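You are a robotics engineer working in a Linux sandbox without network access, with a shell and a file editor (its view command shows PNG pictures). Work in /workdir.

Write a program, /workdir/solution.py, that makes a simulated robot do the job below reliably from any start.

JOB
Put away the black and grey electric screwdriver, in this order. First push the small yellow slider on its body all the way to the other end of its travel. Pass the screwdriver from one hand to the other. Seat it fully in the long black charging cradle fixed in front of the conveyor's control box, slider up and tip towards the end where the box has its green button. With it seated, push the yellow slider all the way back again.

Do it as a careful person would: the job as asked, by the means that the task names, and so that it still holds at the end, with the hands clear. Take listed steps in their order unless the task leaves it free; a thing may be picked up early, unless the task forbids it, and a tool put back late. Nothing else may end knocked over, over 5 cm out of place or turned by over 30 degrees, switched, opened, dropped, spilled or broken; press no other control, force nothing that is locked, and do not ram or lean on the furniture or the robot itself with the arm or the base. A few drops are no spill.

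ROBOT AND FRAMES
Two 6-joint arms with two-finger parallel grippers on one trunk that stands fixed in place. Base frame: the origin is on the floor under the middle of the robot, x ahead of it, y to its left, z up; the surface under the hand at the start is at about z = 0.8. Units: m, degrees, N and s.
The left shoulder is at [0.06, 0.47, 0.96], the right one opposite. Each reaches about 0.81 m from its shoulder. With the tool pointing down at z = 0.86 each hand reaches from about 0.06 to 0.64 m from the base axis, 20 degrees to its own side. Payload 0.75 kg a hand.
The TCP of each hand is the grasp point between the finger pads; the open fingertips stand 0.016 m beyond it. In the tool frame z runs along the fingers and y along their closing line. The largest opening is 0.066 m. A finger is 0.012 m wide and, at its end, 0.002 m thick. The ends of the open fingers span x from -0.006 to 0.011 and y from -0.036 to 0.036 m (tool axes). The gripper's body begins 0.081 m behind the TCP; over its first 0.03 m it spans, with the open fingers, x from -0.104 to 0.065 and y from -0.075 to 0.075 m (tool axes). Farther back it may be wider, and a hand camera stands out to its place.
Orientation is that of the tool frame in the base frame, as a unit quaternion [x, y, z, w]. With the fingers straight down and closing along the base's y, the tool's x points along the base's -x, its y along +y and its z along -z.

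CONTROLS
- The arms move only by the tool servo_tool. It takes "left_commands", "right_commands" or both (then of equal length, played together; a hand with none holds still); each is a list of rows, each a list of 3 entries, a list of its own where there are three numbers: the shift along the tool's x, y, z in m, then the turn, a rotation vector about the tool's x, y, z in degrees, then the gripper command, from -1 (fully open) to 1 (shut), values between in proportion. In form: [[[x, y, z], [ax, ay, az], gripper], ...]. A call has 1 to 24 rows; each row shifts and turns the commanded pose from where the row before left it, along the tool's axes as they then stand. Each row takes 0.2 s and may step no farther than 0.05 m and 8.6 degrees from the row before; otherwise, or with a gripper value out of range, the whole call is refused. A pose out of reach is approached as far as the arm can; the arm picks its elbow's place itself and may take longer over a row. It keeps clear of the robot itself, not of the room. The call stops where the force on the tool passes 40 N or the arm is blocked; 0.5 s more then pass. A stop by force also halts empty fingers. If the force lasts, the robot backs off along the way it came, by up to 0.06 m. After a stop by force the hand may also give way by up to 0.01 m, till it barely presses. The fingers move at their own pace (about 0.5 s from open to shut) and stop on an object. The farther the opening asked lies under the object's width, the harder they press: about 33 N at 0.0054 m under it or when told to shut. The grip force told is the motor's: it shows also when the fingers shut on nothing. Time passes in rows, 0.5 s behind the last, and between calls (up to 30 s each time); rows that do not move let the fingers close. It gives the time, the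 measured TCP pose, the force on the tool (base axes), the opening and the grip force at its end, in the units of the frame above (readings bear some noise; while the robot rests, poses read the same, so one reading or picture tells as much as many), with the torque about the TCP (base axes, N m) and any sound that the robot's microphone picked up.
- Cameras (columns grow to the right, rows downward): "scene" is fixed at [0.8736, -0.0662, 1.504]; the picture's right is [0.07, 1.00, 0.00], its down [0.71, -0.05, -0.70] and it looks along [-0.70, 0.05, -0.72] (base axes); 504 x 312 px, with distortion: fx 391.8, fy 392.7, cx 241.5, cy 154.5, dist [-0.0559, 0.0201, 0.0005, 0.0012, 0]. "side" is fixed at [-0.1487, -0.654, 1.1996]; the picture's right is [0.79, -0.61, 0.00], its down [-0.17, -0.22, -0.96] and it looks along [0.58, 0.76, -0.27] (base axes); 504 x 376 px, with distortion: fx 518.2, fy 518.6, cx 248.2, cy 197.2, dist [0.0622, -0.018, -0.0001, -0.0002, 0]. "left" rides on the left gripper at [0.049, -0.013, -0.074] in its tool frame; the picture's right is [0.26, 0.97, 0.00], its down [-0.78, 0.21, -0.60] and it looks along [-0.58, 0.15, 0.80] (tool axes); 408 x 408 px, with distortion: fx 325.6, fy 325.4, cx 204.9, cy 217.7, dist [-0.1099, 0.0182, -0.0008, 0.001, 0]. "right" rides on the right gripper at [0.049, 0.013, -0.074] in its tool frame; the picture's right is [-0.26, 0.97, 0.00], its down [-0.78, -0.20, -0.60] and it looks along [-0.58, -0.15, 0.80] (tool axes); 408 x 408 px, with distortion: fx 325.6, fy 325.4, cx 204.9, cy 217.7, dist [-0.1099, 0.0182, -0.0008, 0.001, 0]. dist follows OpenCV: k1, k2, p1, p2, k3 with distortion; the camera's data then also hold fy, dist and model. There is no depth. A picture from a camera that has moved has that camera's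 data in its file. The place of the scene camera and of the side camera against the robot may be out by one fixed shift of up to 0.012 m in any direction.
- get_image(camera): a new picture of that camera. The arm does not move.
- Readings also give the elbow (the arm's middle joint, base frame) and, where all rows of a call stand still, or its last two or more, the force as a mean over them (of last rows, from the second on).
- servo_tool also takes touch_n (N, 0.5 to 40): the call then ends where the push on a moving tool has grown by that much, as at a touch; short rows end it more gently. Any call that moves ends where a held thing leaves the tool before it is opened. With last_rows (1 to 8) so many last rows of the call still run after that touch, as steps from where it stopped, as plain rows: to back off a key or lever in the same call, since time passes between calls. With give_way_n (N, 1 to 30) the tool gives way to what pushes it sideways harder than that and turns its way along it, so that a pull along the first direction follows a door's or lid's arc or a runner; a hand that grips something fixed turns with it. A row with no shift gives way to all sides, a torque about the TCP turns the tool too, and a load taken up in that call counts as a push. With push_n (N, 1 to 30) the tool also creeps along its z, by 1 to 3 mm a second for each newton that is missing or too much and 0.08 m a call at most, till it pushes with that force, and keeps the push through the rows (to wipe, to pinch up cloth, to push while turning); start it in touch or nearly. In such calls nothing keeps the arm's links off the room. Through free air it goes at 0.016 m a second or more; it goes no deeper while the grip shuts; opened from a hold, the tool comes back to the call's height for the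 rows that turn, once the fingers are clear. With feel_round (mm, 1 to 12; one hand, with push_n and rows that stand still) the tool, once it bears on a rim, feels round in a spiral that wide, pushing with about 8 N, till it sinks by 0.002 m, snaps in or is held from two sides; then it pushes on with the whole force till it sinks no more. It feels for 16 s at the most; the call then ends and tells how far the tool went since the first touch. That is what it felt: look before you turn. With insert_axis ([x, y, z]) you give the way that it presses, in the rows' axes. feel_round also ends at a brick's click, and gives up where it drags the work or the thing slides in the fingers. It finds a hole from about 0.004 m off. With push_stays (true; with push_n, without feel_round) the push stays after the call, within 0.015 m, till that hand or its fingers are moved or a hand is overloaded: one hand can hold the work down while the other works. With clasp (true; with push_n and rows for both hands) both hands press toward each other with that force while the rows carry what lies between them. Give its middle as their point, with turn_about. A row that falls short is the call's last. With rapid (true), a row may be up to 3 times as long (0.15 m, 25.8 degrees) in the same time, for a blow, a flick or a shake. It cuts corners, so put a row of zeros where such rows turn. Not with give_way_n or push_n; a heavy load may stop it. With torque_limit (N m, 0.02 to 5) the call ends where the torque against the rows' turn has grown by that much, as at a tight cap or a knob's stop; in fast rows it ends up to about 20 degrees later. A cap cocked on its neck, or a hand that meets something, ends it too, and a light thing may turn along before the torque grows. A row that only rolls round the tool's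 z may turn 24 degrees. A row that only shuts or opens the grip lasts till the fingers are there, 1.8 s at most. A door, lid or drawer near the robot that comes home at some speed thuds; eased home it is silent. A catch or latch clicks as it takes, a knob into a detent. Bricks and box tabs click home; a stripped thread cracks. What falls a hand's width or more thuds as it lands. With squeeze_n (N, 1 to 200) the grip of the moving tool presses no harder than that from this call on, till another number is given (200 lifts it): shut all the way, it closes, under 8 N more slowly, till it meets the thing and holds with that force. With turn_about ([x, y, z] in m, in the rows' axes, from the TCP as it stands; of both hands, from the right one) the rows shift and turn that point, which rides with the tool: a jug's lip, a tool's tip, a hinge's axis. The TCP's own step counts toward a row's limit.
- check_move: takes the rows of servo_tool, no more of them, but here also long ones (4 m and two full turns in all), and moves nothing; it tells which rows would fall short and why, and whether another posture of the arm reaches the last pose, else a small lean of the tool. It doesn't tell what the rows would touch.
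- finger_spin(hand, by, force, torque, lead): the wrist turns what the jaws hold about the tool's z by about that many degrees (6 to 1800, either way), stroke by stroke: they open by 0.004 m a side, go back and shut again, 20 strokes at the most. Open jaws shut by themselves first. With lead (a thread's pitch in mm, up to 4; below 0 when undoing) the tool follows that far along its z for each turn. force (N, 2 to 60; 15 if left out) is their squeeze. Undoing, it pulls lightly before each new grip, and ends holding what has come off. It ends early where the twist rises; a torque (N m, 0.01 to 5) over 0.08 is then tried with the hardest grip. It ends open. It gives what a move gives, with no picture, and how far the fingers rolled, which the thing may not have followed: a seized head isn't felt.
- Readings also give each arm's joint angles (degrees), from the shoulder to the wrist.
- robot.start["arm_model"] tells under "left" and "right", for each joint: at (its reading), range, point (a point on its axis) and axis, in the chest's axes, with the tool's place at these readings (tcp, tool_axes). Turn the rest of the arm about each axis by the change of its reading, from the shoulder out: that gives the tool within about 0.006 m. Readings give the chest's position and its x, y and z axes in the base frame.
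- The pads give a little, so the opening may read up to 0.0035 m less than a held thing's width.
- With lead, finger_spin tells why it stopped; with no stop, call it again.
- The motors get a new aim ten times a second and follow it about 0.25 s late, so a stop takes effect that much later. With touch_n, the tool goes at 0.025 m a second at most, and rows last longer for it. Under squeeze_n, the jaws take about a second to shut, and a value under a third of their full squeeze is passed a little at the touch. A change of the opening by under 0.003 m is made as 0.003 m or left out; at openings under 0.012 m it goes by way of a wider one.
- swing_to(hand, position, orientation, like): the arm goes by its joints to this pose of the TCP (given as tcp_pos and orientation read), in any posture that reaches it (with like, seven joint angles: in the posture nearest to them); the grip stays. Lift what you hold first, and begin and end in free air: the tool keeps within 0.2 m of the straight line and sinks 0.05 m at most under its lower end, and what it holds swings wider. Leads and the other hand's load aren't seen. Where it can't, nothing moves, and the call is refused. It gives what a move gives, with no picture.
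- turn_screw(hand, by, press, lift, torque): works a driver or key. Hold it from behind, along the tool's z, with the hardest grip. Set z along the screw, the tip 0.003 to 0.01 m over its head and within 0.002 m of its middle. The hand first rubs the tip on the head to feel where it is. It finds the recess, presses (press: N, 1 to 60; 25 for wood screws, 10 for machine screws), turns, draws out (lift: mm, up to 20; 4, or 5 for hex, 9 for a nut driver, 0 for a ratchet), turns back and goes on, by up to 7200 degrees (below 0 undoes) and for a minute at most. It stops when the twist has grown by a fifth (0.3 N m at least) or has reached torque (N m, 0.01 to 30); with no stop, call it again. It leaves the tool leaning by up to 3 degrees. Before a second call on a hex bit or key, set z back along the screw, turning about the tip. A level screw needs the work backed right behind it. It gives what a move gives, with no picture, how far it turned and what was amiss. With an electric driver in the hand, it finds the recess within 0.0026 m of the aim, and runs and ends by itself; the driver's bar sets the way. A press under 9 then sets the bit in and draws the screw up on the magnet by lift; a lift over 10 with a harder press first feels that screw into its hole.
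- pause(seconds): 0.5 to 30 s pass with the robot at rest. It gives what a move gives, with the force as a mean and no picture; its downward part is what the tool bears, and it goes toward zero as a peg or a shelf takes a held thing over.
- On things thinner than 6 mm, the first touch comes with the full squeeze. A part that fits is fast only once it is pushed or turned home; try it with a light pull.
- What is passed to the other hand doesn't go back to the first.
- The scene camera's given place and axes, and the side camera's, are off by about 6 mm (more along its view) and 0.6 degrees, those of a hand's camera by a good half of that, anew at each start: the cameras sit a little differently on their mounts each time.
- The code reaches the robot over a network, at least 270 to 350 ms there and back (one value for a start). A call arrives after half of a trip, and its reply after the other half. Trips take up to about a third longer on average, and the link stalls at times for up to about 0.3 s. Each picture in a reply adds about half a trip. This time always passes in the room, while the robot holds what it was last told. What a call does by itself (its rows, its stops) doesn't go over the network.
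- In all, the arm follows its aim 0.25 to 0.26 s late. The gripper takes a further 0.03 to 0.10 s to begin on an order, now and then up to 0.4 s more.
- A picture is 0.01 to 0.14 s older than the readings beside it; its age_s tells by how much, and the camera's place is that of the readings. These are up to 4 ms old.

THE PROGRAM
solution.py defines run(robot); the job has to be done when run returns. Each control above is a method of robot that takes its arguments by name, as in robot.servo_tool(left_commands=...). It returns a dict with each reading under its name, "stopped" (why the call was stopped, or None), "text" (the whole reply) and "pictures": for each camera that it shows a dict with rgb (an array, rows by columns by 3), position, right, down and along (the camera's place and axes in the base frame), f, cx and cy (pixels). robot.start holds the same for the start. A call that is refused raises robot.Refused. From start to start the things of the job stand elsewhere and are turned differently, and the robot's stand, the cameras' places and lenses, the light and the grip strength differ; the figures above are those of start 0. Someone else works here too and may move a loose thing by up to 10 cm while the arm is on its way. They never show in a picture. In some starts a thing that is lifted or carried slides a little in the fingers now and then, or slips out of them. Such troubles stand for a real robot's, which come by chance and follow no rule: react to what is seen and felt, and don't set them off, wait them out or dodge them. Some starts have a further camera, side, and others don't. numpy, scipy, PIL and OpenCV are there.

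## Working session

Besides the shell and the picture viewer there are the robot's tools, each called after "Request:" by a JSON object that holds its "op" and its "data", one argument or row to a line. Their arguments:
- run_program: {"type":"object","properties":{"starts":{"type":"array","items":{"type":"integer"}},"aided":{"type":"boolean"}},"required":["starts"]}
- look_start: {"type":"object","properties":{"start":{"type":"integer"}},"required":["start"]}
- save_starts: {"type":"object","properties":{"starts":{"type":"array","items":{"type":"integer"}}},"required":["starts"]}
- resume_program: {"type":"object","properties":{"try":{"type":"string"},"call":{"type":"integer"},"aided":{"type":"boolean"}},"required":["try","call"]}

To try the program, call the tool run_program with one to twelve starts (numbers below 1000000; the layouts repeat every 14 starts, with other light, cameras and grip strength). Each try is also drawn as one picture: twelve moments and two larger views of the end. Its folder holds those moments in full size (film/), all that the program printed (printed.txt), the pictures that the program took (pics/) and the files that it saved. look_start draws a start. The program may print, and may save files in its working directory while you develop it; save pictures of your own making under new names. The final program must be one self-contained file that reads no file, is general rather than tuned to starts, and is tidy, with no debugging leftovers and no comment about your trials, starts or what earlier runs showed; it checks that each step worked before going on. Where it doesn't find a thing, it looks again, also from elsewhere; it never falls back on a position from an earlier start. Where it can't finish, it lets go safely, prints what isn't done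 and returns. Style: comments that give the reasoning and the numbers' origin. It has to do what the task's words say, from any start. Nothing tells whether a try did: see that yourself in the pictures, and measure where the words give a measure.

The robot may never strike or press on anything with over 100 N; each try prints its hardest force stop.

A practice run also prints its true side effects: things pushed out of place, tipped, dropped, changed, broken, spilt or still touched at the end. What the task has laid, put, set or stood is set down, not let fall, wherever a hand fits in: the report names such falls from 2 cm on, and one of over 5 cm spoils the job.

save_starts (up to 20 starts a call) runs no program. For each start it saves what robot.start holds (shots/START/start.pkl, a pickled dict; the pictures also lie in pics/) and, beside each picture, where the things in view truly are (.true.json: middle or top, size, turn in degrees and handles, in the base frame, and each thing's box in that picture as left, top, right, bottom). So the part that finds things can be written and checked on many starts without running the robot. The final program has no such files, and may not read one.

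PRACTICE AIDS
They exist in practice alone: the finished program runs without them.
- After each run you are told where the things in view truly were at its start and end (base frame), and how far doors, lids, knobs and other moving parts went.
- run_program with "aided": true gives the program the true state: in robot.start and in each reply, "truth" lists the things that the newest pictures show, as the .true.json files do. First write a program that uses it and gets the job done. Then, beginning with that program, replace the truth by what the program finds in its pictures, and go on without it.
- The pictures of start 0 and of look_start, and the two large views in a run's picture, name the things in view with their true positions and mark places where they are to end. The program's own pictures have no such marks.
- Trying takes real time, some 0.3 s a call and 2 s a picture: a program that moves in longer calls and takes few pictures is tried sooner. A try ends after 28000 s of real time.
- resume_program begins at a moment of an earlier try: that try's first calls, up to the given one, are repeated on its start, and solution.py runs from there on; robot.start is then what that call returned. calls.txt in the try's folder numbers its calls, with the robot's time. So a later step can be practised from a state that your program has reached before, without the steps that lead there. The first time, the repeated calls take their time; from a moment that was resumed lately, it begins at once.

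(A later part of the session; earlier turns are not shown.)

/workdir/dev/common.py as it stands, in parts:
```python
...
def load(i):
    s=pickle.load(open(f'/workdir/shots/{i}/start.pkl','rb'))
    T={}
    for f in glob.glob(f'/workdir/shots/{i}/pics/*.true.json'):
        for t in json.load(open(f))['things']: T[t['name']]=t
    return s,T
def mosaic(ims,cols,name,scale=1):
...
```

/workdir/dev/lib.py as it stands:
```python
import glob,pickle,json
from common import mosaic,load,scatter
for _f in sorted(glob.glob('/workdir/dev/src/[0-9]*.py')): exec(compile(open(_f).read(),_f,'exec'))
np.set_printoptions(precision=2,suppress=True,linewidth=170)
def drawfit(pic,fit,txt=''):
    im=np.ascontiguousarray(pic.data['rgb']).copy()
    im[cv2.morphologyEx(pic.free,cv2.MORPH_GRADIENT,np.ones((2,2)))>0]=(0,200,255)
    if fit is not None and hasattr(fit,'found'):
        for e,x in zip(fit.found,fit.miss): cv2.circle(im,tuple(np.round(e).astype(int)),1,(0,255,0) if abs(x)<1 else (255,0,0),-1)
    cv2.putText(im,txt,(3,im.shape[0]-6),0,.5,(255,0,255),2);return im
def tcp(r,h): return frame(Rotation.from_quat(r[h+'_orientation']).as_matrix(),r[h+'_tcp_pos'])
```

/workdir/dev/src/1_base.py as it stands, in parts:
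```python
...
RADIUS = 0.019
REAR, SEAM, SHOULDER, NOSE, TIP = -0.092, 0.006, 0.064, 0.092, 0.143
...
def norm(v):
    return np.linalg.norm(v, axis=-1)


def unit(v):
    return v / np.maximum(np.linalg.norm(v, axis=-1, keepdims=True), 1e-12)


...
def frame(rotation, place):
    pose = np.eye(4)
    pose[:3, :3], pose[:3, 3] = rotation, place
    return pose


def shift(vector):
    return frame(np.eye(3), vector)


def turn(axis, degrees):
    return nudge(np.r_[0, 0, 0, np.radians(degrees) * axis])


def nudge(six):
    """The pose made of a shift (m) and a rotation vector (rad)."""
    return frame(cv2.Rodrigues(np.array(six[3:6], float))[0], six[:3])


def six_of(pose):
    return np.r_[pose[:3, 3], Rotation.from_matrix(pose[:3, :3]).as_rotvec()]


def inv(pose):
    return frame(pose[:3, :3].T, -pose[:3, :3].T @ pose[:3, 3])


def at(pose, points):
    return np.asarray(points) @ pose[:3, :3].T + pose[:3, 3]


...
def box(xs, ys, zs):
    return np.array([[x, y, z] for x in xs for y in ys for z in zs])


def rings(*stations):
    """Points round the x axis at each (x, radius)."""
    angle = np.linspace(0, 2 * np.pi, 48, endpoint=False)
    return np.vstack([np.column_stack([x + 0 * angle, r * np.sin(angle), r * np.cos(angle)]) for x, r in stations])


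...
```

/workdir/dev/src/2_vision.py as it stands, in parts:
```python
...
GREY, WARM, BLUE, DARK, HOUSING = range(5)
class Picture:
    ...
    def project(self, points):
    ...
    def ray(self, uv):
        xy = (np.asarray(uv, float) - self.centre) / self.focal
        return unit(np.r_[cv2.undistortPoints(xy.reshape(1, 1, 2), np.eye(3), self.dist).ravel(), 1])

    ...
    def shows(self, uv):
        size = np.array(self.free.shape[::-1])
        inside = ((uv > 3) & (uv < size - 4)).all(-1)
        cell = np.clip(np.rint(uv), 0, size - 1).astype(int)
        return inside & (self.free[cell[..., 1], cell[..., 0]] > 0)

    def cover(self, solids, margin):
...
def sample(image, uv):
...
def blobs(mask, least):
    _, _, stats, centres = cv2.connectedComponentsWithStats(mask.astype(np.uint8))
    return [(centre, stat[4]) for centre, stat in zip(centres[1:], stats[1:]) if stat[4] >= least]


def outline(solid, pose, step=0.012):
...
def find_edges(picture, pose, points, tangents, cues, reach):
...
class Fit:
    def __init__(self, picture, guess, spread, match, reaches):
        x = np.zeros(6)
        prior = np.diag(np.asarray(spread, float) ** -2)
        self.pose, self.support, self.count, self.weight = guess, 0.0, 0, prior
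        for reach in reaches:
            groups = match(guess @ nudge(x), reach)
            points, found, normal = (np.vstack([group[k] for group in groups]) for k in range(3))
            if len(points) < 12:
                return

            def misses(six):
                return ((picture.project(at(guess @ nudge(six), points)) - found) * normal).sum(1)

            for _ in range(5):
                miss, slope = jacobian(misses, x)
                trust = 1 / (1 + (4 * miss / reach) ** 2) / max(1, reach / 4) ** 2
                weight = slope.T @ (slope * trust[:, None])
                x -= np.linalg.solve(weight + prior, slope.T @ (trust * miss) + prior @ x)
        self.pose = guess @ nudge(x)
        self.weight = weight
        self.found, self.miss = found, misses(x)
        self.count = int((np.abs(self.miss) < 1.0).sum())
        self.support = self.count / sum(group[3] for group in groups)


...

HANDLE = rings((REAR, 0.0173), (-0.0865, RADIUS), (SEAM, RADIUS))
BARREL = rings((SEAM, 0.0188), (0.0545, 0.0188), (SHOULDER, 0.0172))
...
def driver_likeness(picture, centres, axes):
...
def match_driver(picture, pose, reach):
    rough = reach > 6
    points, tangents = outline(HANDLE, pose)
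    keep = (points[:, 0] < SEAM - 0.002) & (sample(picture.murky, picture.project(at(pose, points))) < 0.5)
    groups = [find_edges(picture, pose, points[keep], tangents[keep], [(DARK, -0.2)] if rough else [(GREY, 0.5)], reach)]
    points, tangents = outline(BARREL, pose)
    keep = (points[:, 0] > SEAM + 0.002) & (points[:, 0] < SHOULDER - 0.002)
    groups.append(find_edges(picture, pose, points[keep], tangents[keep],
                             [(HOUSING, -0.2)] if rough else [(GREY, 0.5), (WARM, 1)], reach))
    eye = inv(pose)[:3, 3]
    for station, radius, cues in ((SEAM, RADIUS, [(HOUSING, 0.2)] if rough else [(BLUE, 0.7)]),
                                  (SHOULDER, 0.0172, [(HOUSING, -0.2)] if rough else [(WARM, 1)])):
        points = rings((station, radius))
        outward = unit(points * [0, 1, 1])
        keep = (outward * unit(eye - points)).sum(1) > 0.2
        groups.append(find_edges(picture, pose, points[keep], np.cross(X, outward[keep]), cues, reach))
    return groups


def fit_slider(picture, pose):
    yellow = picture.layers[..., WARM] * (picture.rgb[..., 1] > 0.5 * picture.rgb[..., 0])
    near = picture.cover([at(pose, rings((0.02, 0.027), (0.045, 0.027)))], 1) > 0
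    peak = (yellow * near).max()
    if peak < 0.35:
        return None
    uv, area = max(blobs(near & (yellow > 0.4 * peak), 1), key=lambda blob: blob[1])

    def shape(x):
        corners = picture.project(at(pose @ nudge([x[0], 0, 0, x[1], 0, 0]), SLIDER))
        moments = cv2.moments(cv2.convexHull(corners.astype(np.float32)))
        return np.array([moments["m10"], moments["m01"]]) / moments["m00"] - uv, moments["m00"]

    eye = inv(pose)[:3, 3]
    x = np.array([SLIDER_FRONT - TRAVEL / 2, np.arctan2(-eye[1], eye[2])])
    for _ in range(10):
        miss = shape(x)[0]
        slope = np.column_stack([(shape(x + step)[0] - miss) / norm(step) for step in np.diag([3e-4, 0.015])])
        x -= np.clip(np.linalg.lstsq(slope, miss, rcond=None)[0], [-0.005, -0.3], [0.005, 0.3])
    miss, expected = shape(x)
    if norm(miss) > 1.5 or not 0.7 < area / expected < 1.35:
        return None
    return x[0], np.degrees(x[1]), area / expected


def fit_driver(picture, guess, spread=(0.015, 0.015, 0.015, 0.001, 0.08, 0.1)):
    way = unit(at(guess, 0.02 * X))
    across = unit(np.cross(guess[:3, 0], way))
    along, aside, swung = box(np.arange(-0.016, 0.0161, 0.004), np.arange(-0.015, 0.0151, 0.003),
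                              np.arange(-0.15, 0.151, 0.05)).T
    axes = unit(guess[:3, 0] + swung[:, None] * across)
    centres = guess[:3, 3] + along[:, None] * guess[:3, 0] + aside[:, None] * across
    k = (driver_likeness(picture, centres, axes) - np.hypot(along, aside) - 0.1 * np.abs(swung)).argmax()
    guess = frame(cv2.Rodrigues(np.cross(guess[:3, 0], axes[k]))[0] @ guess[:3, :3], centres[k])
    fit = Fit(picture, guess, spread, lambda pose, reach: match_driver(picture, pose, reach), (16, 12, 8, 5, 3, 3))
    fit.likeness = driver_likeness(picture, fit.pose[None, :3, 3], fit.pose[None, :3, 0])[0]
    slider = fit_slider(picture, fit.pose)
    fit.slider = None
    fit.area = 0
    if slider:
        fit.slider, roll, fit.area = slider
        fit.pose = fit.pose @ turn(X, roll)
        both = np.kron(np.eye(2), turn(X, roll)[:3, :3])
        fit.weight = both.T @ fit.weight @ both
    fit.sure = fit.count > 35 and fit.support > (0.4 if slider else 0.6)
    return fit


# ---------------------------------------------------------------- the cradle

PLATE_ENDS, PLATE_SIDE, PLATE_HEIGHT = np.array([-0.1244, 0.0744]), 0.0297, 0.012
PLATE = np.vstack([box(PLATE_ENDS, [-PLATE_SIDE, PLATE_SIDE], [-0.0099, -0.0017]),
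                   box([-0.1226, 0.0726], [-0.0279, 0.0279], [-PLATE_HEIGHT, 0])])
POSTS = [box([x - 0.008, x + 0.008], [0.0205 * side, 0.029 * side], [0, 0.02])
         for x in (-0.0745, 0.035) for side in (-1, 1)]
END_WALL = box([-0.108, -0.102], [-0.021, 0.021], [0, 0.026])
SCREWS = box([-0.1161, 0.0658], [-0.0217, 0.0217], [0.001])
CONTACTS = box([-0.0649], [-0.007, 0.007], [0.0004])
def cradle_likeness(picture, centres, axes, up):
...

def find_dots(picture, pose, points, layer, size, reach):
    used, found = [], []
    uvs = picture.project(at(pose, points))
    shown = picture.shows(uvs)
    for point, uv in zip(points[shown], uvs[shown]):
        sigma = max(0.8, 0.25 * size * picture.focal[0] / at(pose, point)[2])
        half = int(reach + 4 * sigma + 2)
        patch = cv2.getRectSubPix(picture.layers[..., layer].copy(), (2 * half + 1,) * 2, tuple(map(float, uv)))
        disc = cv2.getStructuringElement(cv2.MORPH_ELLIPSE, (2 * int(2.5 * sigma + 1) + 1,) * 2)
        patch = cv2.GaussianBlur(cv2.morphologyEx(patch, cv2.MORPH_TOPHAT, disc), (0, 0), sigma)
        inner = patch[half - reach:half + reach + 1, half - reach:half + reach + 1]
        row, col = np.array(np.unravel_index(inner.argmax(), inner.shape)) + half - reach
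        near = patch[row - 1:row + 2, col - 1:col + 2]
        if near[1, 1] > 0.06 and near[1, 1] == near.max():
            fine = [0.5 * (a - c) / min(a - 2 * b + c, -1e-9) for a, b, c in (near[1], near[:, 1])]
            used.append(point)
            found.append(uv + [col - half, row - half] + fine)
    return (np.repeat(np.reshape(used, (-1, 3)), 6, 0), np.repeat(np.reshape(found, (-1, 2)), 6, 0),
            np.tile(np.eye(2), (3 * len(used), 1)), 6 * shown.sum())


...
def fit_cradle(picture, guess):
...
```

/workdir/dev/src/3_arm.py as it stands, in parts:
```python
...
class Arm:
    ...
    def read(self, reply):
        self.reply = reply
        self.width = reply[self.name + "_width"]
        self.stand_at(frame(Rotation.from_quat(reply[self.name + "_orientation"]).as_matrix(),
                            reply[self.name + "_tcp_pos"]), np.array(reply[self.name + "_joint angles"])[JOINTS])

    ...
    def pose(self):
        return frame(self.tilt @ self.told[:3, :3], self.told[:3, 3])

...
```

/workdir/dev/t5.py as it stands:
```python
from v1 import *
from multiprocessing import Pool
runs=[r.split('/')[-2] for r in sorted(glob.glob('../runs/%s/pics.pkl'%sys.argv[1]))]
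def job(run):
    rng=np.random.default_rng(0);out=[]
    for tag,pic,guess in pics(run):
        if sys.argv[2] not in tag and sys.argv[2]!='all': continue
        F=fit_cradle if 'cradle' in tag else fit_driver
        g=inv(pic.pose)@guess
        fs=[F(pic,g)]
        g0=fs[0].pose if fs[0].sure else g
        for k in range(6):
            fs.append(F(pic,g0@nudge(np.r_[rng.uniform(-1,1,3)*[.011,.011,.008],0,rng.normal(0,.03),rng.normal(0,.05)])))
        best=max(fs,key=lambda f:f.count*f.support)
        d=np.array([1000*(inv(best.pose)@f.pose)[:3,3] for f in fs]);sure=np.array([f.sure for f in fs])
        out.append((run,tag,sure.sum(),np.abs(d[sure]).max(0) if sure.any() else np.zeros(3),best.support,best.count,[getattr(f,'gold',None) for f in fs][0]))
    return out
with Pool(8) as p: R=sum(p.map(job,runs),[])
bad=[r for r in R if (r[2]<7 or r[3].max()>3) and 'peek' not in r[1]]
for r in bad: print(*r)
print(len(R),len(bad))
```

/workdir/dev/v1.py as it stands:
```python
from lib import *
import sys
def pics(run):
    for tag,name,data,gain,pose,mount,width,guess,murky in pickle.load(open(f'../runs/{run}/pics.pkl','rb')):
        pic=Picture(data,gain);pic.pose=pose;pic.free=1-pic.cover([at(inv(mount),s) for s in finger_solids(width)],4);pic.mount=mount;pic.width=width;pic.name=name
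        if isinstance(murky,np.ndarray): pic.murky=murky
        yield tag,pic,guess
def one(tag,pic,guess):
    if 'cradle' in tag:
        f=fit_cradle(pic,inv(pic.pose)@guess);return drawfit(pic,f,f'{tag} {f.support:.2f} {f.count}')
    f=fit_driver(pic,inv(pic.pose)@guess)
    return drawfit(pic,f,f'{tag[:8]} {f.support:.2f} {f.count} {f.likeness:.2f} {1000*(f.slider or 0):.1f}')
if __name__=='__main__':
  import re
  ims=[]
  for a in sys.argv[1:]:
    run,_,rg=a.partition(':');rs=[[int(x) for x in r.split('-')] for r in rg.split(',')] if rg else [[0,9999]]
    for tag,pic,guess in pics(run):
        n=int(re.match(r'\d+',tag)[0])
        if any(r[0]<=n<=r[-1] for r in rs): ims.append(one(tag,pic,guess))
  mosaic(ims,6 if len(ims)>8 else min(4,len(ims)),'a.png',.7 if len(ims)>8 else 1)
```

View /workdir/view/a.png

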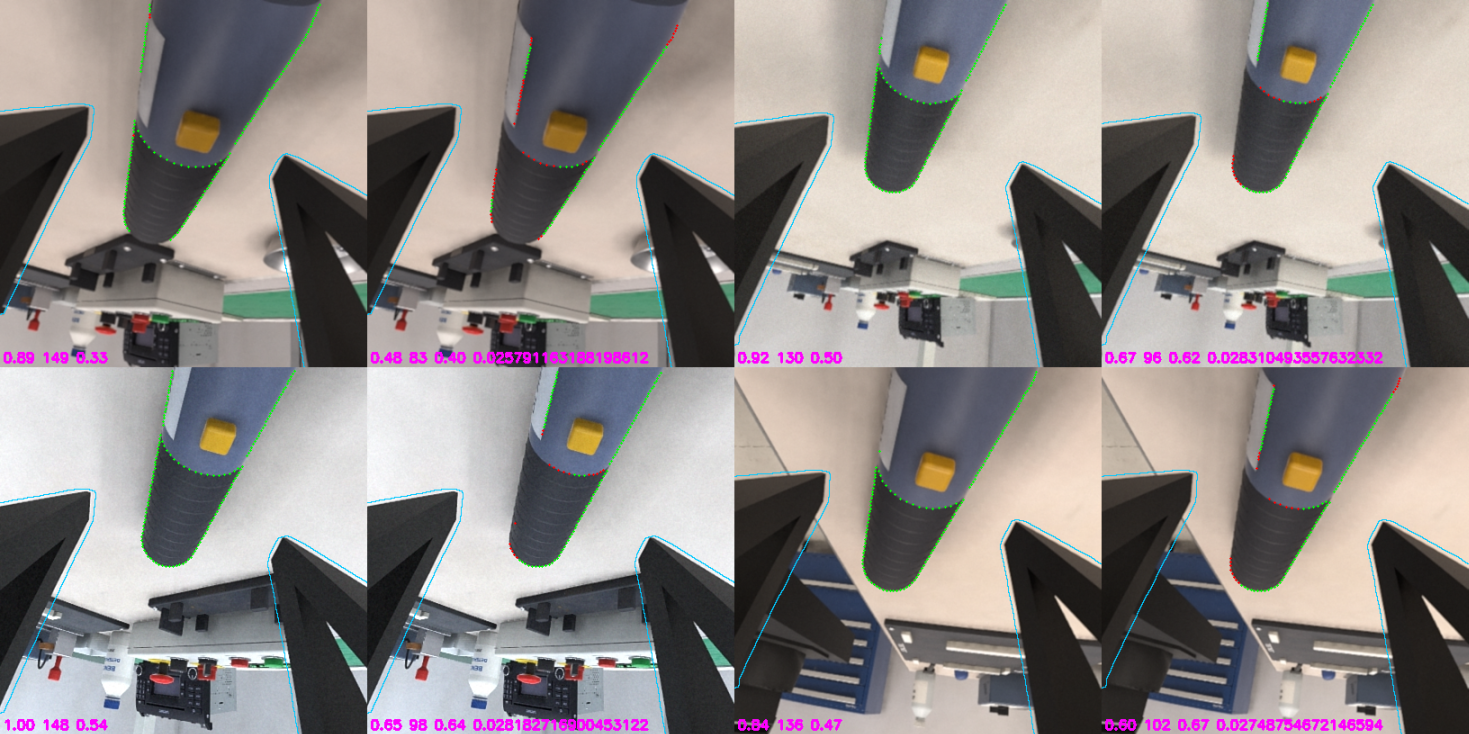

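```bash
cd /workdir/dev && python - <<'EOF'
p='src/2_vision.py';s=open(p).read()
a=s.index('def fit_driver');b=s.index('# ---------------------------------------------------------------- the cradle')
s=s[:a]+'''def fit_driver(picture, guess):
    def refine(start):
        return Fit(picture, start, (0.015, 0.015, 0.015, 0.001, 0.08, 0.1),
                   lambda pose, reach: match_driver(picture, pose, reach), (16, 12, 8, 5, 3, 3))

    way = unit(at(guess, 0.02 * X))
    across = unit(np.cross(guess[:3, 0], way))
    along, aside, swung = box(np.arange(-0.016, 0.0161, 0.004), np.arange(-0.015, 0.0151, 0.003),
                              np.arange(-0.15, 0.151, 0.05)).T
    axes = unit(guess[:3, 0] + swung[:, None] * across)
    centres = guess[:3, 3] + along[:, None] * guess[:3, 0] + aside[:, None] * across
    k = (driver_likeness(picture, centres, axes) - np.hypot(along, aside) - 0.1 * np.abs(swung)).argmax()
    likely = frame(cv2.Rodrigues(np.cross(guess[:3, 0], axes[k]))[0] @ guess[:3, :3], centres[k])
    fit = max(map(refine, (guess, likely, shift(-0.012 * way) @ likely)), key=lambda fit: fit.count * fit.support)
    fit.likeness = driver_likeness(picture, fit.pose[None, :3, 3], fit.pose[None, :3, 0])[0]
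    fit.slider, roll = fit_slider(picture, fit.pose)
    fit.pose = fit.pose @ turn(X, roll)
    fit.sure = fit.count > 35 and fit.support > (0.4 if fit.slider else 0.6)
    return fit


'''+s[b:]
s=s.replace('''    if peak < 0.35:
        return None
''','''    if peak < 0.35:
        return None, 0
''').replace('''        return None
    return x[0], np.degrees(x[1]), area / expected''','''        return None, 0
    return x[0], np.degrees(x[1])''')
s=s.replace("self.pose, self.support, self.count, self.weight = guess, 0.0, 0, prior","self.pose, self.support, self.count = guess, 0.0, 0").replace("        self.weight = weight\n","")
open(p,'w').write(s)
EOF
cat > t6.py <<'EOF'
from v1 import *
for run,t in (('009_start2','12see'),):
    rng=np.random.default_rng(0)
    for tag,pic,guess in pics(run):
        if 'cradle' not in tag: continue
        g0=fit_cradle(pic,inv(pic.pose)@guess).pose
        for k in range(6):
            f=fit_cradle(pic,g0@nudge(np.r_[rng.uniform(-1,1,3)*[.011,.011,.008],0,rng.normal(0,.03),rng.normal(0,.05)]))
            if not f.sure:
                uv=pic.project(at(f.pose,CONTACTS));print(uv,find_dots(pic,f.pose,CONTACTS,WARM,.006,9)[1][::6],blobs((pic.layers[...,WARM]>.2)&(pic.cover([at(f.pose,PLATE)],0)>0),12), pic.project(at(g0,CONTACTS)))
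EOF
python t6.py;  OMP_NUM_THREADS=1 python t5.py '00[89]*' all
```

```text
[[256.16 271.47]
 [231.21 278.07]] [] [(array([252.35, 254.27]), np.int32(78)), (array([227.22, 260.68]), np.int32(79))] [[256.19 271.44]
 [231.23 278.05]]
008_start1 38pick 7 [13.2   3.59  8.03] 0.8922155688622755 149 None
008_start1 44take_hold 7 [3.6  0.01 0.17] 0.6341463414634146 78 None
008_start1 47check_hold 5 [1.75 0.08 0.16] 0.6475409836065574 79 None
008_start4 46pick 7 [11.03  2.11  8.68] 0.9452054794520548 138 None
008_start4 85hover 1 [0. 0. 0.] 0.6909090909090909 76 None
009_start2 12see_cradle 4 [0.02 0.   0.  ] 0.9375 75 2
009_start2 45take_hold 6 [0.21 0.   0.02] 0.6090225563909775 81 None
009_start2 47check_hold 6 [2.26 0.17 0.28] 0.6829268292682927 84 None
009_start5 10see_cradle 6 [0.   0.   0.03] 0.9857142857142858 69 2
009_start5 40pick 7 [13.61  3.66 10.04] 0.9006211180124224 145 None
009_start5 44take_hold 5 [1.7  0.37 0.61] 0.7290322580645161 113 None
009_start6 48take_hold 6 [1.74 0.17 0.29] 0.5594405594405595 80 None
009_start7 43take_hold 5 [0.08 0.01 0.01] 0.6985294117647058 95 None
009_start8 12see_cradle 4 [0.02 0.   0.01] 0.9367088607594937 74 2
009_start8 45take_hold 4 [0.51 0.   0.03] 0.6311475409836066 77 None
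009_start9 43take_hold 6 [0.18 0.01 0.03] 0.6666666666666666 64 None
009_start9 75push_slider 6 [21.79 15.83 32.25] 0.6886792452830188 73 None
009_start9 87push_slider 7 [ 0.38  5.96 11.72] 0.5413533834586466 72 None
157 18
```

```bash
cd /workdir/dev && python - <<'EOF'
p='src/2_vision.py';s=open(p).read()
a=s.index('def find_dots')
s=s[:a]+'''def dot_group(points, found, shown):
    """Matched dots in the form of matched edges: each counts as three edge points in either direction."""
    return (np.repeat(np.reshape(points, (-1, 3)), 6, 0), np.repeat(np.reshape(found, (-1, 2)), 6, 0),
            np.tile(np.eye(2), (3 * len(points), 1)), 6 * shown)


def find_screws(picture, pose, reach):
    used, found = [], []
    uvs = picture.project(at(pose, SCREWS))
    shown = picture.shows(uvs)
    for point, uv in zip(SCREWS[shown], uvs[shown]):
        sigma = max(0.8, 0.0015 * picture.focal[0] / at(pose, point)[2])
        half = int(reach + 4 * sigma + 2)
        patch = cv2.getRectSubPix(picture.layers[..., GREY].copy(), (2 * half + 1,) * 2, tuple(map(float, uv)))
        disc = cv2.getStructuringElement(cv2.MORPH_ELLIPSE, (2 * int(2.5 * sigma + 1) + 1,) * 2)
        patch = cv2.GaussianBlur(cv2.morphologyEx(patch, cv2.MORPH_TOPHAT, disc), (0, 0), sigma)
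        inner = patch[half - reach:half + reach + 1, half - reach:half + reach + 1]
        row, col = np.array(np.unravel_index(inner.argmax(), inner.shape)) + half - reach
        near = patch[row - 1:row + 2, col - 1:col + 2]
        if near[1, 1] > 0.06 and near[1, 1] == near.max():
            fine = [0.5 * (a - c) / min(a - 2 * b + c, -1e-9) for a, b, c in (near[1], near[:, 1])]
            used.append(point)
            found.append(uv + [col - half, row - half] + fine)
    return dot_group(used, found, shown.sum())


def match_cradle(picture, pose, reach):
    free = picture.free
    picture.free = free & (1 - picture.cover([at(pose, solid) for solid in POSTS + [END_WALL]], 3))
    points, tangents = outline(PLATE, pose, 0.02)
    straight = ((np.abs(points[:, 1]) < PLATE_SIDE - 0.006)
                | ((np.abs(points[:, :1] - PLATE_ENDS).min(1) > 0.006)
                   & ((points[:, 1] < 0) | (np.abs(points[:, 0] + 0.02) > 0.025))))
    groups = [find_edges(picture, pose, points[straight], tangents[straight], [(GREY, 0.5)], reach)]
    if reach < 10:
        groups.append(find_screws(picture, pose, reach))
    picture.free = free
    return groups


def fit_cradle(picture, guess):
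    span = np.arange(-0.032, 0.0321, 0.004)
    along, aside, swung = box(span, span, np.radians(np.arange(-9, 9.1, 3))).T
    centres = np.vstack([at(guess, np.column_stack([along, aside, 0 * along + up])) for up in (-0.012, 0, 0.012)])
    axes = np.tile(unit(guess[:3, 0] + swung[:, None] * guess[:3, 1]), (3, 1))
    k = cradle_likeness(picture, centres, axes, guess[:3, 2]).argmax()
    guess = frame(np.column_stack([axes[k], np.cross(guess[:3, 2], axes[k]), guess[:3, 2]]), centres[k])
    on_plate = picture.cover([at(guess, PLATE)], 0) & picture.free
    gold = [uv for uv, _ in blobs(on_plate & (picture.layers[..., WARM] > 0.2), 12)]
    expected = picture.project(at(guess, CONTACTS))
    apart = expected[1] - expected[0]
    pairs = [(a, b) for a in gold for b in gold if norm(b - a - apart) < 0.35 * norm(apart)]
    if not pairs:
        return None
    pair = min(pairs, key=lambda pair: norm(pair - expected).sum())
    contacts = at(guess, CONTACTS.mean(0))
    guess = shift(norm(contacts) * picture.ray(np.mean(pair, 0)) - contacts) @ guess
    fit = Fit(picture, guess, (0.015, 0.015, 0.015, 0.06, 0.06, 0.08),
              lambda pose, reach: match_cradle(picture, pose, reach) + [dot_group(CONTACTS, pair, 2)],
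              (18, 14, 9, 6, 4, 3, 3))
    fit.sure = fit.support > 0.55 and norm(picture.project(at(fit.pose, CONTACTS)) - pair).max() < 3
    return fit
'''
open(p,'w').write(s)
EOF
OMP_NUM_THREADS=1 python t5.py '00[89]*' cradle
cat > t6.py <<'EOF'
from v1 import *
ims=[]
for run in ('009_start2','009_start8','009_start9','008_start1'):
    for tag,pic,guess in pics(run):
        if 'cradle' in tag: f=fit_cradle(pic,inv(pic.pose)@guess);print(run,tag,round(f.support,2),f.count,1000*(pic.pose@f.pose)[:3,3])
        if 'hover' not in tag: continue
        f=fit_driver(pic,inv(pic.pose)@guess)
        u,a=np.meshgrid(np.arange(0,.08,.00025),np.radians(np.arange(-180,180)))
        P=np.stack([u,.0188*np.sin(a),.0188*np.cos(a)],-1)
        uv=pic.project(at(f.pose,P));im=sample(pic.data['rgb'].astype(float),uv)
        im[((P*[0,1,1])*(inv(f.pose)[:3,3]-P)).sum(-1)<0]=0;im=im.astype(np.uint8);im[::30,::4]=(255,0,0);im[::4,::40]=(255,0,0);ims.append(im)
mosaic(ims,6,'a.png',.8)
EOF
python t6.py
```

```text
18 0
009_start2 10see_cradle 0.96 93 [ 512.65 -103.07  800.7 ]
009_start2 12see_cradle 0.94 75 [509.63 -93.6  804.44]
009_start8 10see_cradle 0.96 92 [ 515.14 -152.34  811.65]
009_start8 12see_cradle 0.94 74 [ 518.38 -153.14  813.48]
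009_start9 10see_cradle 0.97 96 [ 517.11 -148.54  817.34]
009_start9 12see_cradle 0.97 68 [ 524.22 -155.23  818.88]
008_start1 10see_cradle 0.88 81 [519.56 -98.67 815.89]
008_start1 12see_cradle 0.93 88 [ 517.97 -102.04  814.43]
```

View /workdir/view/a.png

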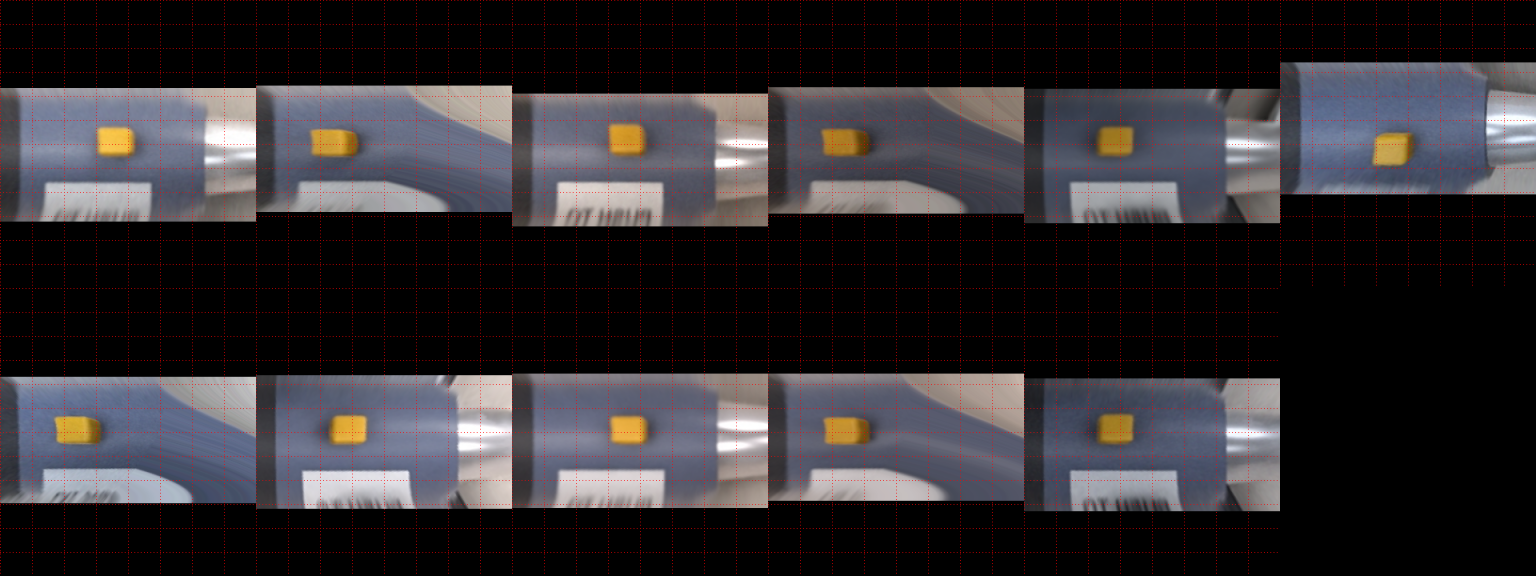

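```bash
cd /workdir/dev && python - <<'EOF'
p='src/2_vision.py';s=open(p).read()
s=s.replace('''    keep = (points[:, 0] > SEAM + 0.002) & (points[:, 0] < SHOULDER - 0.002)
''','''    label = (np.abs(points[:, 0] - 0.0305) < 0.0185) & (points[:, 1] > 0.016)
    keep = (points[:, 0] > SEAM + 0.002) & (points[:, 0] < SHOULDER - 0.002) & ~label
''')
open(p,'w').write(s)
EOF
OMP_NUM_THREADS=1 python t5.py '00[789]*' all; python v1.py 008_start4:85 009_start9:73-87 009_start8:45-50  009_start7:76-90
```

```text
007_start0 grasp 5 [0.1  0.01 0.02] 0.6758620689655173 98 None
007_start0 carriedL 6 [0.02 0.   0.01] 0.7446808510638298 105 None
007_start0 over 5 [8.5  0.04 0.4 ] 0.6358695652173914 117 None
007_start0 seat 1 [0. 0. 0.] 0.6052631578947368 92 None
007_start0 seated 1 [0. 0. 0.] 0.4473684210526316 85 None
007_start0 pushshut 0 [0. 0. 0.] 0.3902439024390244 48 None
007_start0 pushlow 0 [0. 0. 0.] 0.43119266055045874 47 None
007_start0 pushed 0 [0. 0. 0.] 0.37735849056603776 40 None
007_start3 over 7 [19.21  0.1   0.76] 0.6629213483146067 118 None
007_start3 seat 0 [0. 0. 0.] 0.5827814569536424 88 None
007_start3 seated 0 [0. 0. 0.] 0.4739583333333333 91 None
007_start3 pushshut 0 [0. 0. 0.] 0.34074074074074073 46 None
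007_start3 pushlow 0 [0. 0. 0.] 0.36 45 None
007_start3 pushed 0 [0. 0. 0.] 0.3565217391304348 41 None
007_start6 grasp 6 [0.02 0.   0.01] 0.6013071895424836 92 None
007_start6 seated 0 [0. 0. 0.] 0.4342857142857143 76 None
008_start1 44take_hold 6 [0.02 0.   0.  ] 0.6115702479338843 74 None
008_start1 47check_hold 5 [0.07 0.01 0.01] 0.7363636363636363 81 None
009_start2 45take_hold 6 [1.32 0.26 0.24] 0.6638655462184874 79 None
009_start5 44take_hold 7 [8.   1.16 1.87] 0.782608695652174 108 None
009_start6 48take_hold 6 [5.45 0.28 0.59] 0.6074074074074074 82 None
009_start7 43take_hold 5 [0.03 0.01 0.01] 0.7480916030534351 98 None
009_start7 48check_hold 7 [3.79 0.44 0.5 ] 0.7086614173228346 90 None
009_start8 45take_hold 4 [1.16 0.26 0.33] 0.6363636363636364 70 None
009_start8 48check_hold 6 [0.09 0.02 0.04] 0.638095238095238 67 None
009_start9 43take_hold 6 [1.98 0.22 0.36] 0.6226415094339622 66 None
009_start9 75push_slider 6 [0.07 0.11 0.24] 0.8658536585365854 71 None
235 27
```

View /workdir/view/a.png

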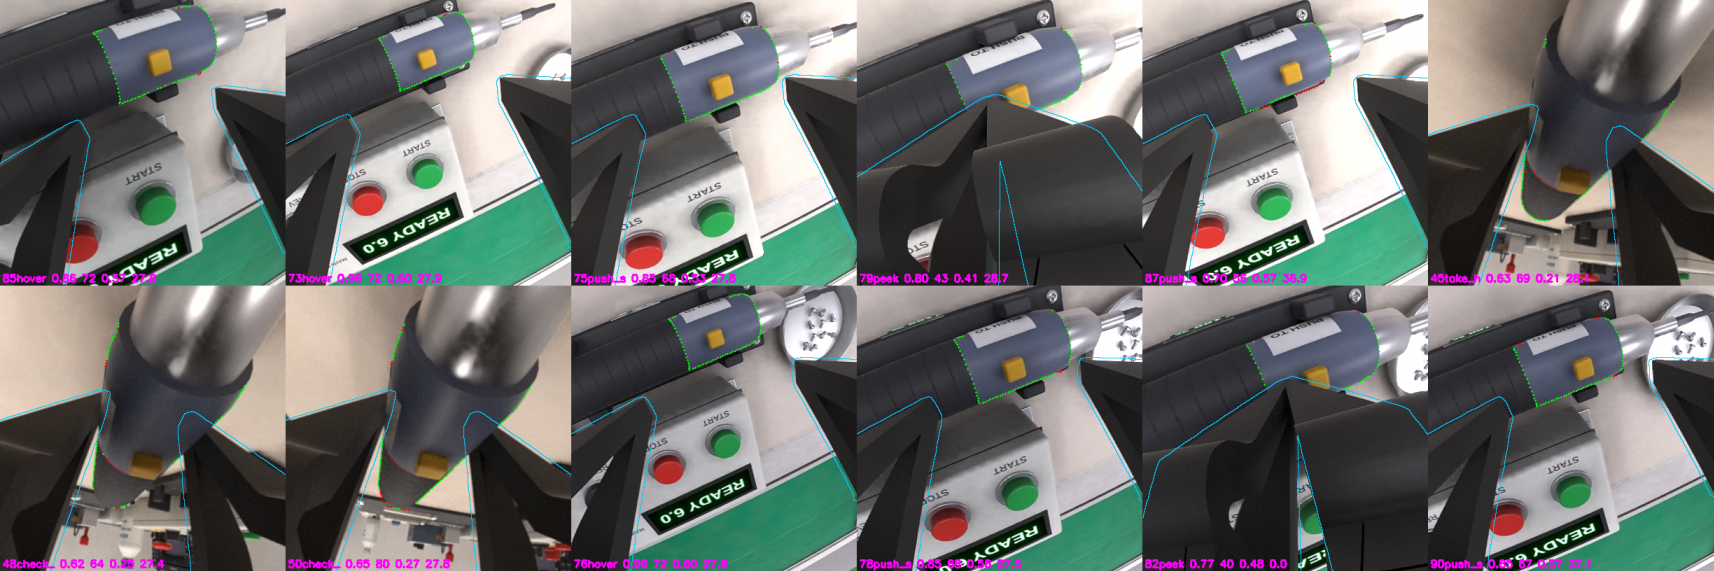

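```bash
cd /workdir/dev && python - <<'EOF'
p='src/2_vision.py';s=open(p).read()
s=s.replace('''    for station, radius, cues in ((SEAM, RADIUS, [(HOUSING, 0.2)] if rough else [(BLUE, 0.7)]),
                                  (SHOULDER, 0.0172, [(HOUSING, -0.2)] if rough else [(WARM, 1)])):''',
'''    collar = COLLAR if eye[0] > SHOULDER else 0.0172
    for station, radius, cues in ((SEAM, RADIUS, [(HOUSING, 0.2)] if rough else [(BLUE, 0.7)]),
                                  (SHOULDER, collar, [(HOUSING, -0.2)] if rough else [(WARM, 1), (GREY, GW)])):''')
s=s.replace("HANDLE = rings","COLLAR, GW = 0.0146, 0.3\nHANDLE = rings")
open(p,'w').write(s)
EOF
cat > t6.py <<'EOF'
import lib
from v1 import *
P=[(r,t,p,g) for r in ('009_start2','009_start5','009_start6','009_start7','009_start8','009_start9','008_start1','008_start4') for t,p,g in pics(r) if p.name=='left' and 'hold' in t]
for gw in (0,.3):
  for c in (.0138,.0142,.0146,.015,.0154):
    lib.COLLAR=c;lib.GW=gw
    F=[fit_driver(p,inv(p.pose)@g) for r,t,p,g in P]
    print(gw,c,np.mean([f.support for f in F]).round(3),np.min([f.support for f in F]).round(2),np.mean([f.count for f in F]).round(1),np.mean([1000*(f.slider or 0) for f in F]).round(2),np.std([1000*(f.slider or 0) for f in F]).round(2))
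EOF
python t6.py
```

```text
0 0.0138 0.696 0.58 86.4 27.47 1.29
0 0.0142 0.7 0.6 86.8 27.47 1.3
0 0.0146 0.698 0.59 86.3 27.49 1.3
0 0.015 0.698 0.59 86.2 27.47 1.27
0 0.0154 0.697 0.59 86.3 27.47 1.33
0.3 0.0138 0.691 0.57 85.4 27.71 1.34
0.3 0.0142 0.694 0.59 85.7 27.8 1.44
0.3 0.0146 0.695 0.58 85.8 27.68 1.3
0.3 0.015 0.698 0.58 85.7 27.82 1.12
0.3 0.0154 0.711 0.58 87.2 27.44 1.24
```

```bash
cd /workdir/dev && cat > t7.py <<'EOF'
from v1 import *
ims=[]
for r in ('009_start2','009_start5','009_start6','009_start7','009_start8','009_start9','008_start1','008_start4'):
  for t,p,g in pics(r):
    if p.name=='left' and 'take_hold' in t:
        f=fit_driver(p,inv(p.pose)@g);im=drawfit(p,f,f'{f.support:.2f}');print(1000*inv(f.pose)[:3,3])
        for st,c in (((SHOULDER,.0146),(255,255,0)),((SHOULDER,.0172),(255,0,255))):
            for e in p.project(at(f.pose,rings(st))): cv2.circle(im,tuple(np.round(e).astype(int)),1,c,-1)
        ims.append(im)
mosaic(ims,4,'a.png',1)
EOF
python t7.py
```

```text
[92.79 14.69 46.03]
[89.75 12.97 52.69]
[93.01 14.03 48.93]
[96.26 14.41 50.32]
[98.73 13.89 46.01]
[99.09 12.4  42.93]
[90.23 13.25 49.35]
[100.05   4.54  56.42]
```

View /workdir/view/a.png

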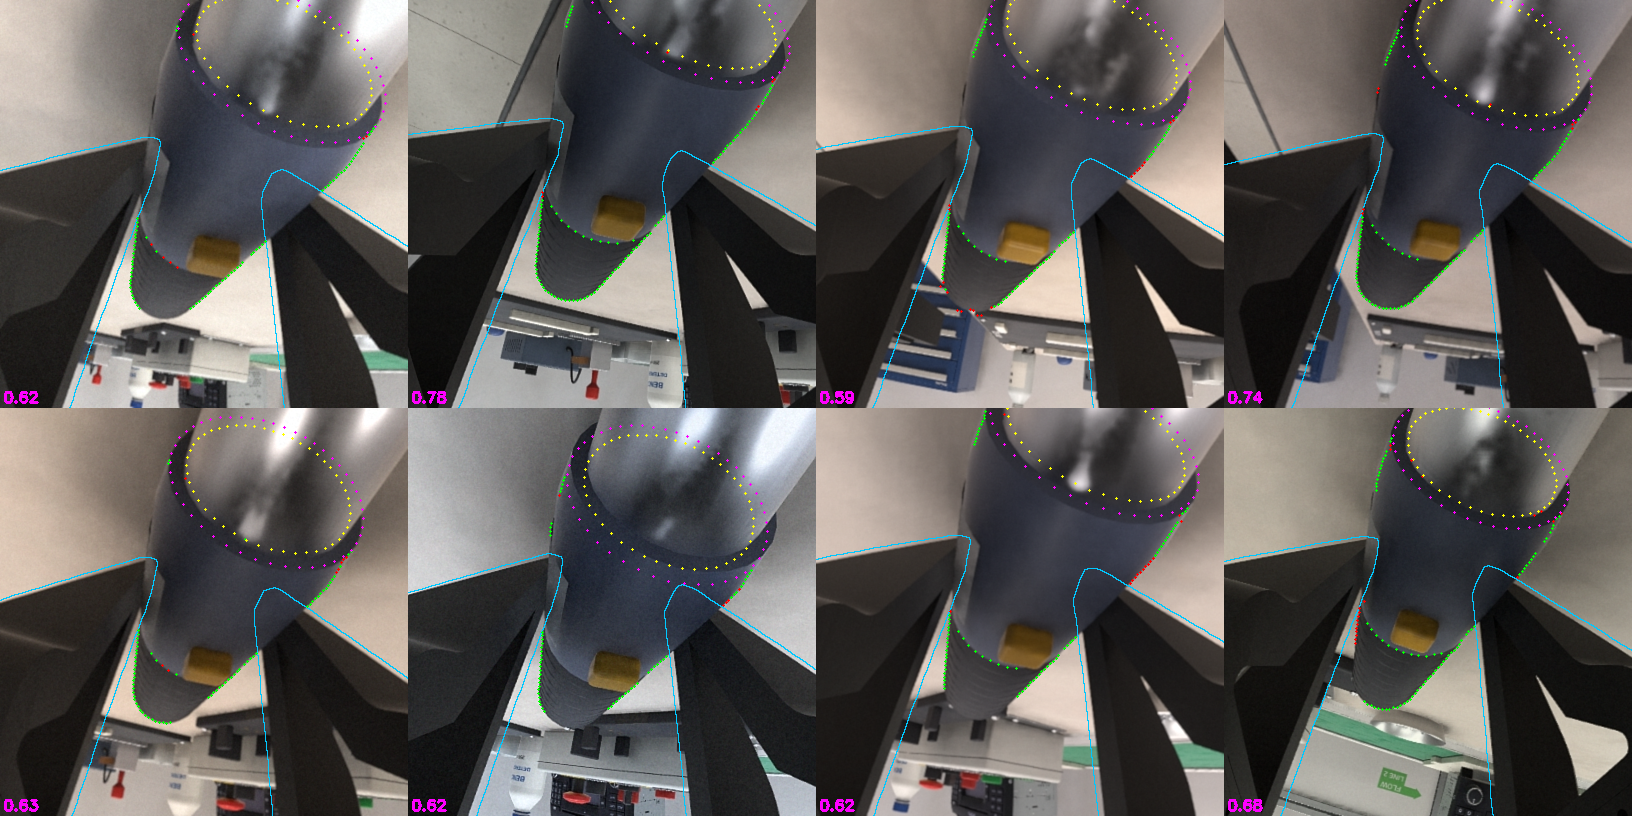

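```bash
cd /workdir/dev && python - <<'EOF'
p='src/2_vision.py';s=open(p).read()
s=s.replace('''    collar = COLLAR if eye[0] > SHOULDER else 0.0172
''','').replace("(SHOULDER, collar, [(HOUSING, -0.2)] if rough else [(WARM, 1), (GREY, GW)])","(SHOULDER, 0.0172, [(HOUSING, -0.2)] if rough else [(WARM, 1)])").replace("COLLAR, GW = 0.0146, 0.3\n","")
open(p,'w').write(s)
EOF
cat > t7.py <<'EOF'
from v1 import *
import collections
for r in ('009_start7','009_start8','009_start9','008_start1','008_start4'):
  for t,p,g in pics(r):
    if p.name=='right' and 'peek' in t:
        f=fit_driver(p,inv(p.pose)@g);print(r,t,f.sure,round(f.support,2),f.count,f.slider,1000*six_of(inv(g)@p.pose@f.pose));break
D=collections.defaultdict(list)
for s in range(14):
    T={}
    for f in glob.glob(f'../shots/{s}/**/*.true.json',recursive=True):
        j=json.load(open(f)); j=j if isinstance(j,list) else j.get('things',j)
        for t in j: T[t['name']]=t
    for n,t in T.items(): D[n].append(t.get('centre') or t.get('top'))
for n,v in D.items():
    v=np.array([x for x in v if x is not None])
    if len(v): print(n,len(v),v.min(0),v.max(0))
print([d for n in D if 'dish' in n for d in D[n]]);print(D['electric screwdriver'])
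EOF
python t7.py
```

```text
009_start7 74peek True 0.98 39 0.02821097647565781 [ 6.24 -2.48 -4.01 -9.55 -8.82  9.  ]
009_start8 75peek True 0.97 59 0.028087992601434776 [  1.71   0.32  -5.46 -17.12   7.92  11.53]
009_start9 71peek True 0.96 55 0.027988664709009046 [  4.2    0.91  -3.26 -10.52  13.73   7.92]
screwdriver direction slider 14 [ 0.29 -0.08  0.84] [0.42 0.34 0.84]
electric screwdriver 14 [ 0.29 -0.11  0.82] [0.43 0.33 0.82]
charging cradle 14 [ 0.52 -0.15  0.81] [ 0.57 -0.05  0.81]
screwdriver chuck 13 [ 0.26 -0.07  0.82] [0.39 0.4  0.82]
screwdriver bit 13 [ 0.23 -0.07  0.82] [0.39 0.42 0.82]
green start button 13 [ 0.59 -0.15  0.87] [ 0.64 -0.05  0.87]
red stop button 13 [ 0.59 -0.2   0.87] [ 0.64 -0.1   0.87]
belt direction switch 14 [ 0.59 -0.25  0.87] [ 0.64 -0.15  0.87]
belt speed dial 12 [ 0.59 -0.3   0.87] [ 0.64 -0.2   0.87]
steel screw dish 14 [ 0.51 -0.05  0.81] [0.66 0.2  0.81]
main switch 8 [ 0.64 -0.29  0.87] [ 0.69 -0.19  0.87]
emergency stop button 9 [ 0.61 -0.36  0.88] [ 0.67 -0.26  0.88]
pan head screw 8 [ 0.52 -0.02  0.81] [0.67 0.2  0.81]
small white edge block 1 [0.76 0.28 0.81] [0.76 0.28 0.81]
lid 3 [ 0.63 -0.51  0.94] [ 0.68 -0.41  0.94]
detergent bottle 2 [ 0.63 -0.51  0.87] [ 0.63 -0.51  0.87]
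contact block slider 1 [ 0.54 -0.61  0.84] [ 0.54 -0.61  0.84]
yellow code scanner 1 [0.58 0.66 0.81] [0.58 0.66 0.81]
[[0.605, 0.136, 0.809], [0.605, 0.101, 0.809], [0.605, 0.184, 0.809], [0.605, 0.193, 0.809], [0.637, -0.015, 0.809], [0.542, -0.015, 0.809], [0.584, 0.085, 0.809], [0.549, -0.015, 0.809], [0.538, -0.015, 0.809], [0.605, 0.024, 0.809], [0.518, 0.035, 0.809], [0.655, 0.204, 0.809], [0.508, 0.085, 0.809], [0.655, -0.05, 0.809]]
[[0.353, 0.069, 0.819], [0.423, 0.151, 0.819], [0.362, 0.305, 0.819], [0.354, 0.117, 0.819], [0.356, -0.068, 0.819], [0.317, -0.114, 0.819], [0.359, -0.042, 0.819], [0.289, -0.063, 0.819], [0.352, -0.055, 0.819], [0.324, -0.05, 0.819], [0.339, -0.053, 0.819], [0.376, 0.331, 0.819], [0.368, 0.028, 0.819], [0.43, -0.021, 0.819]]
```

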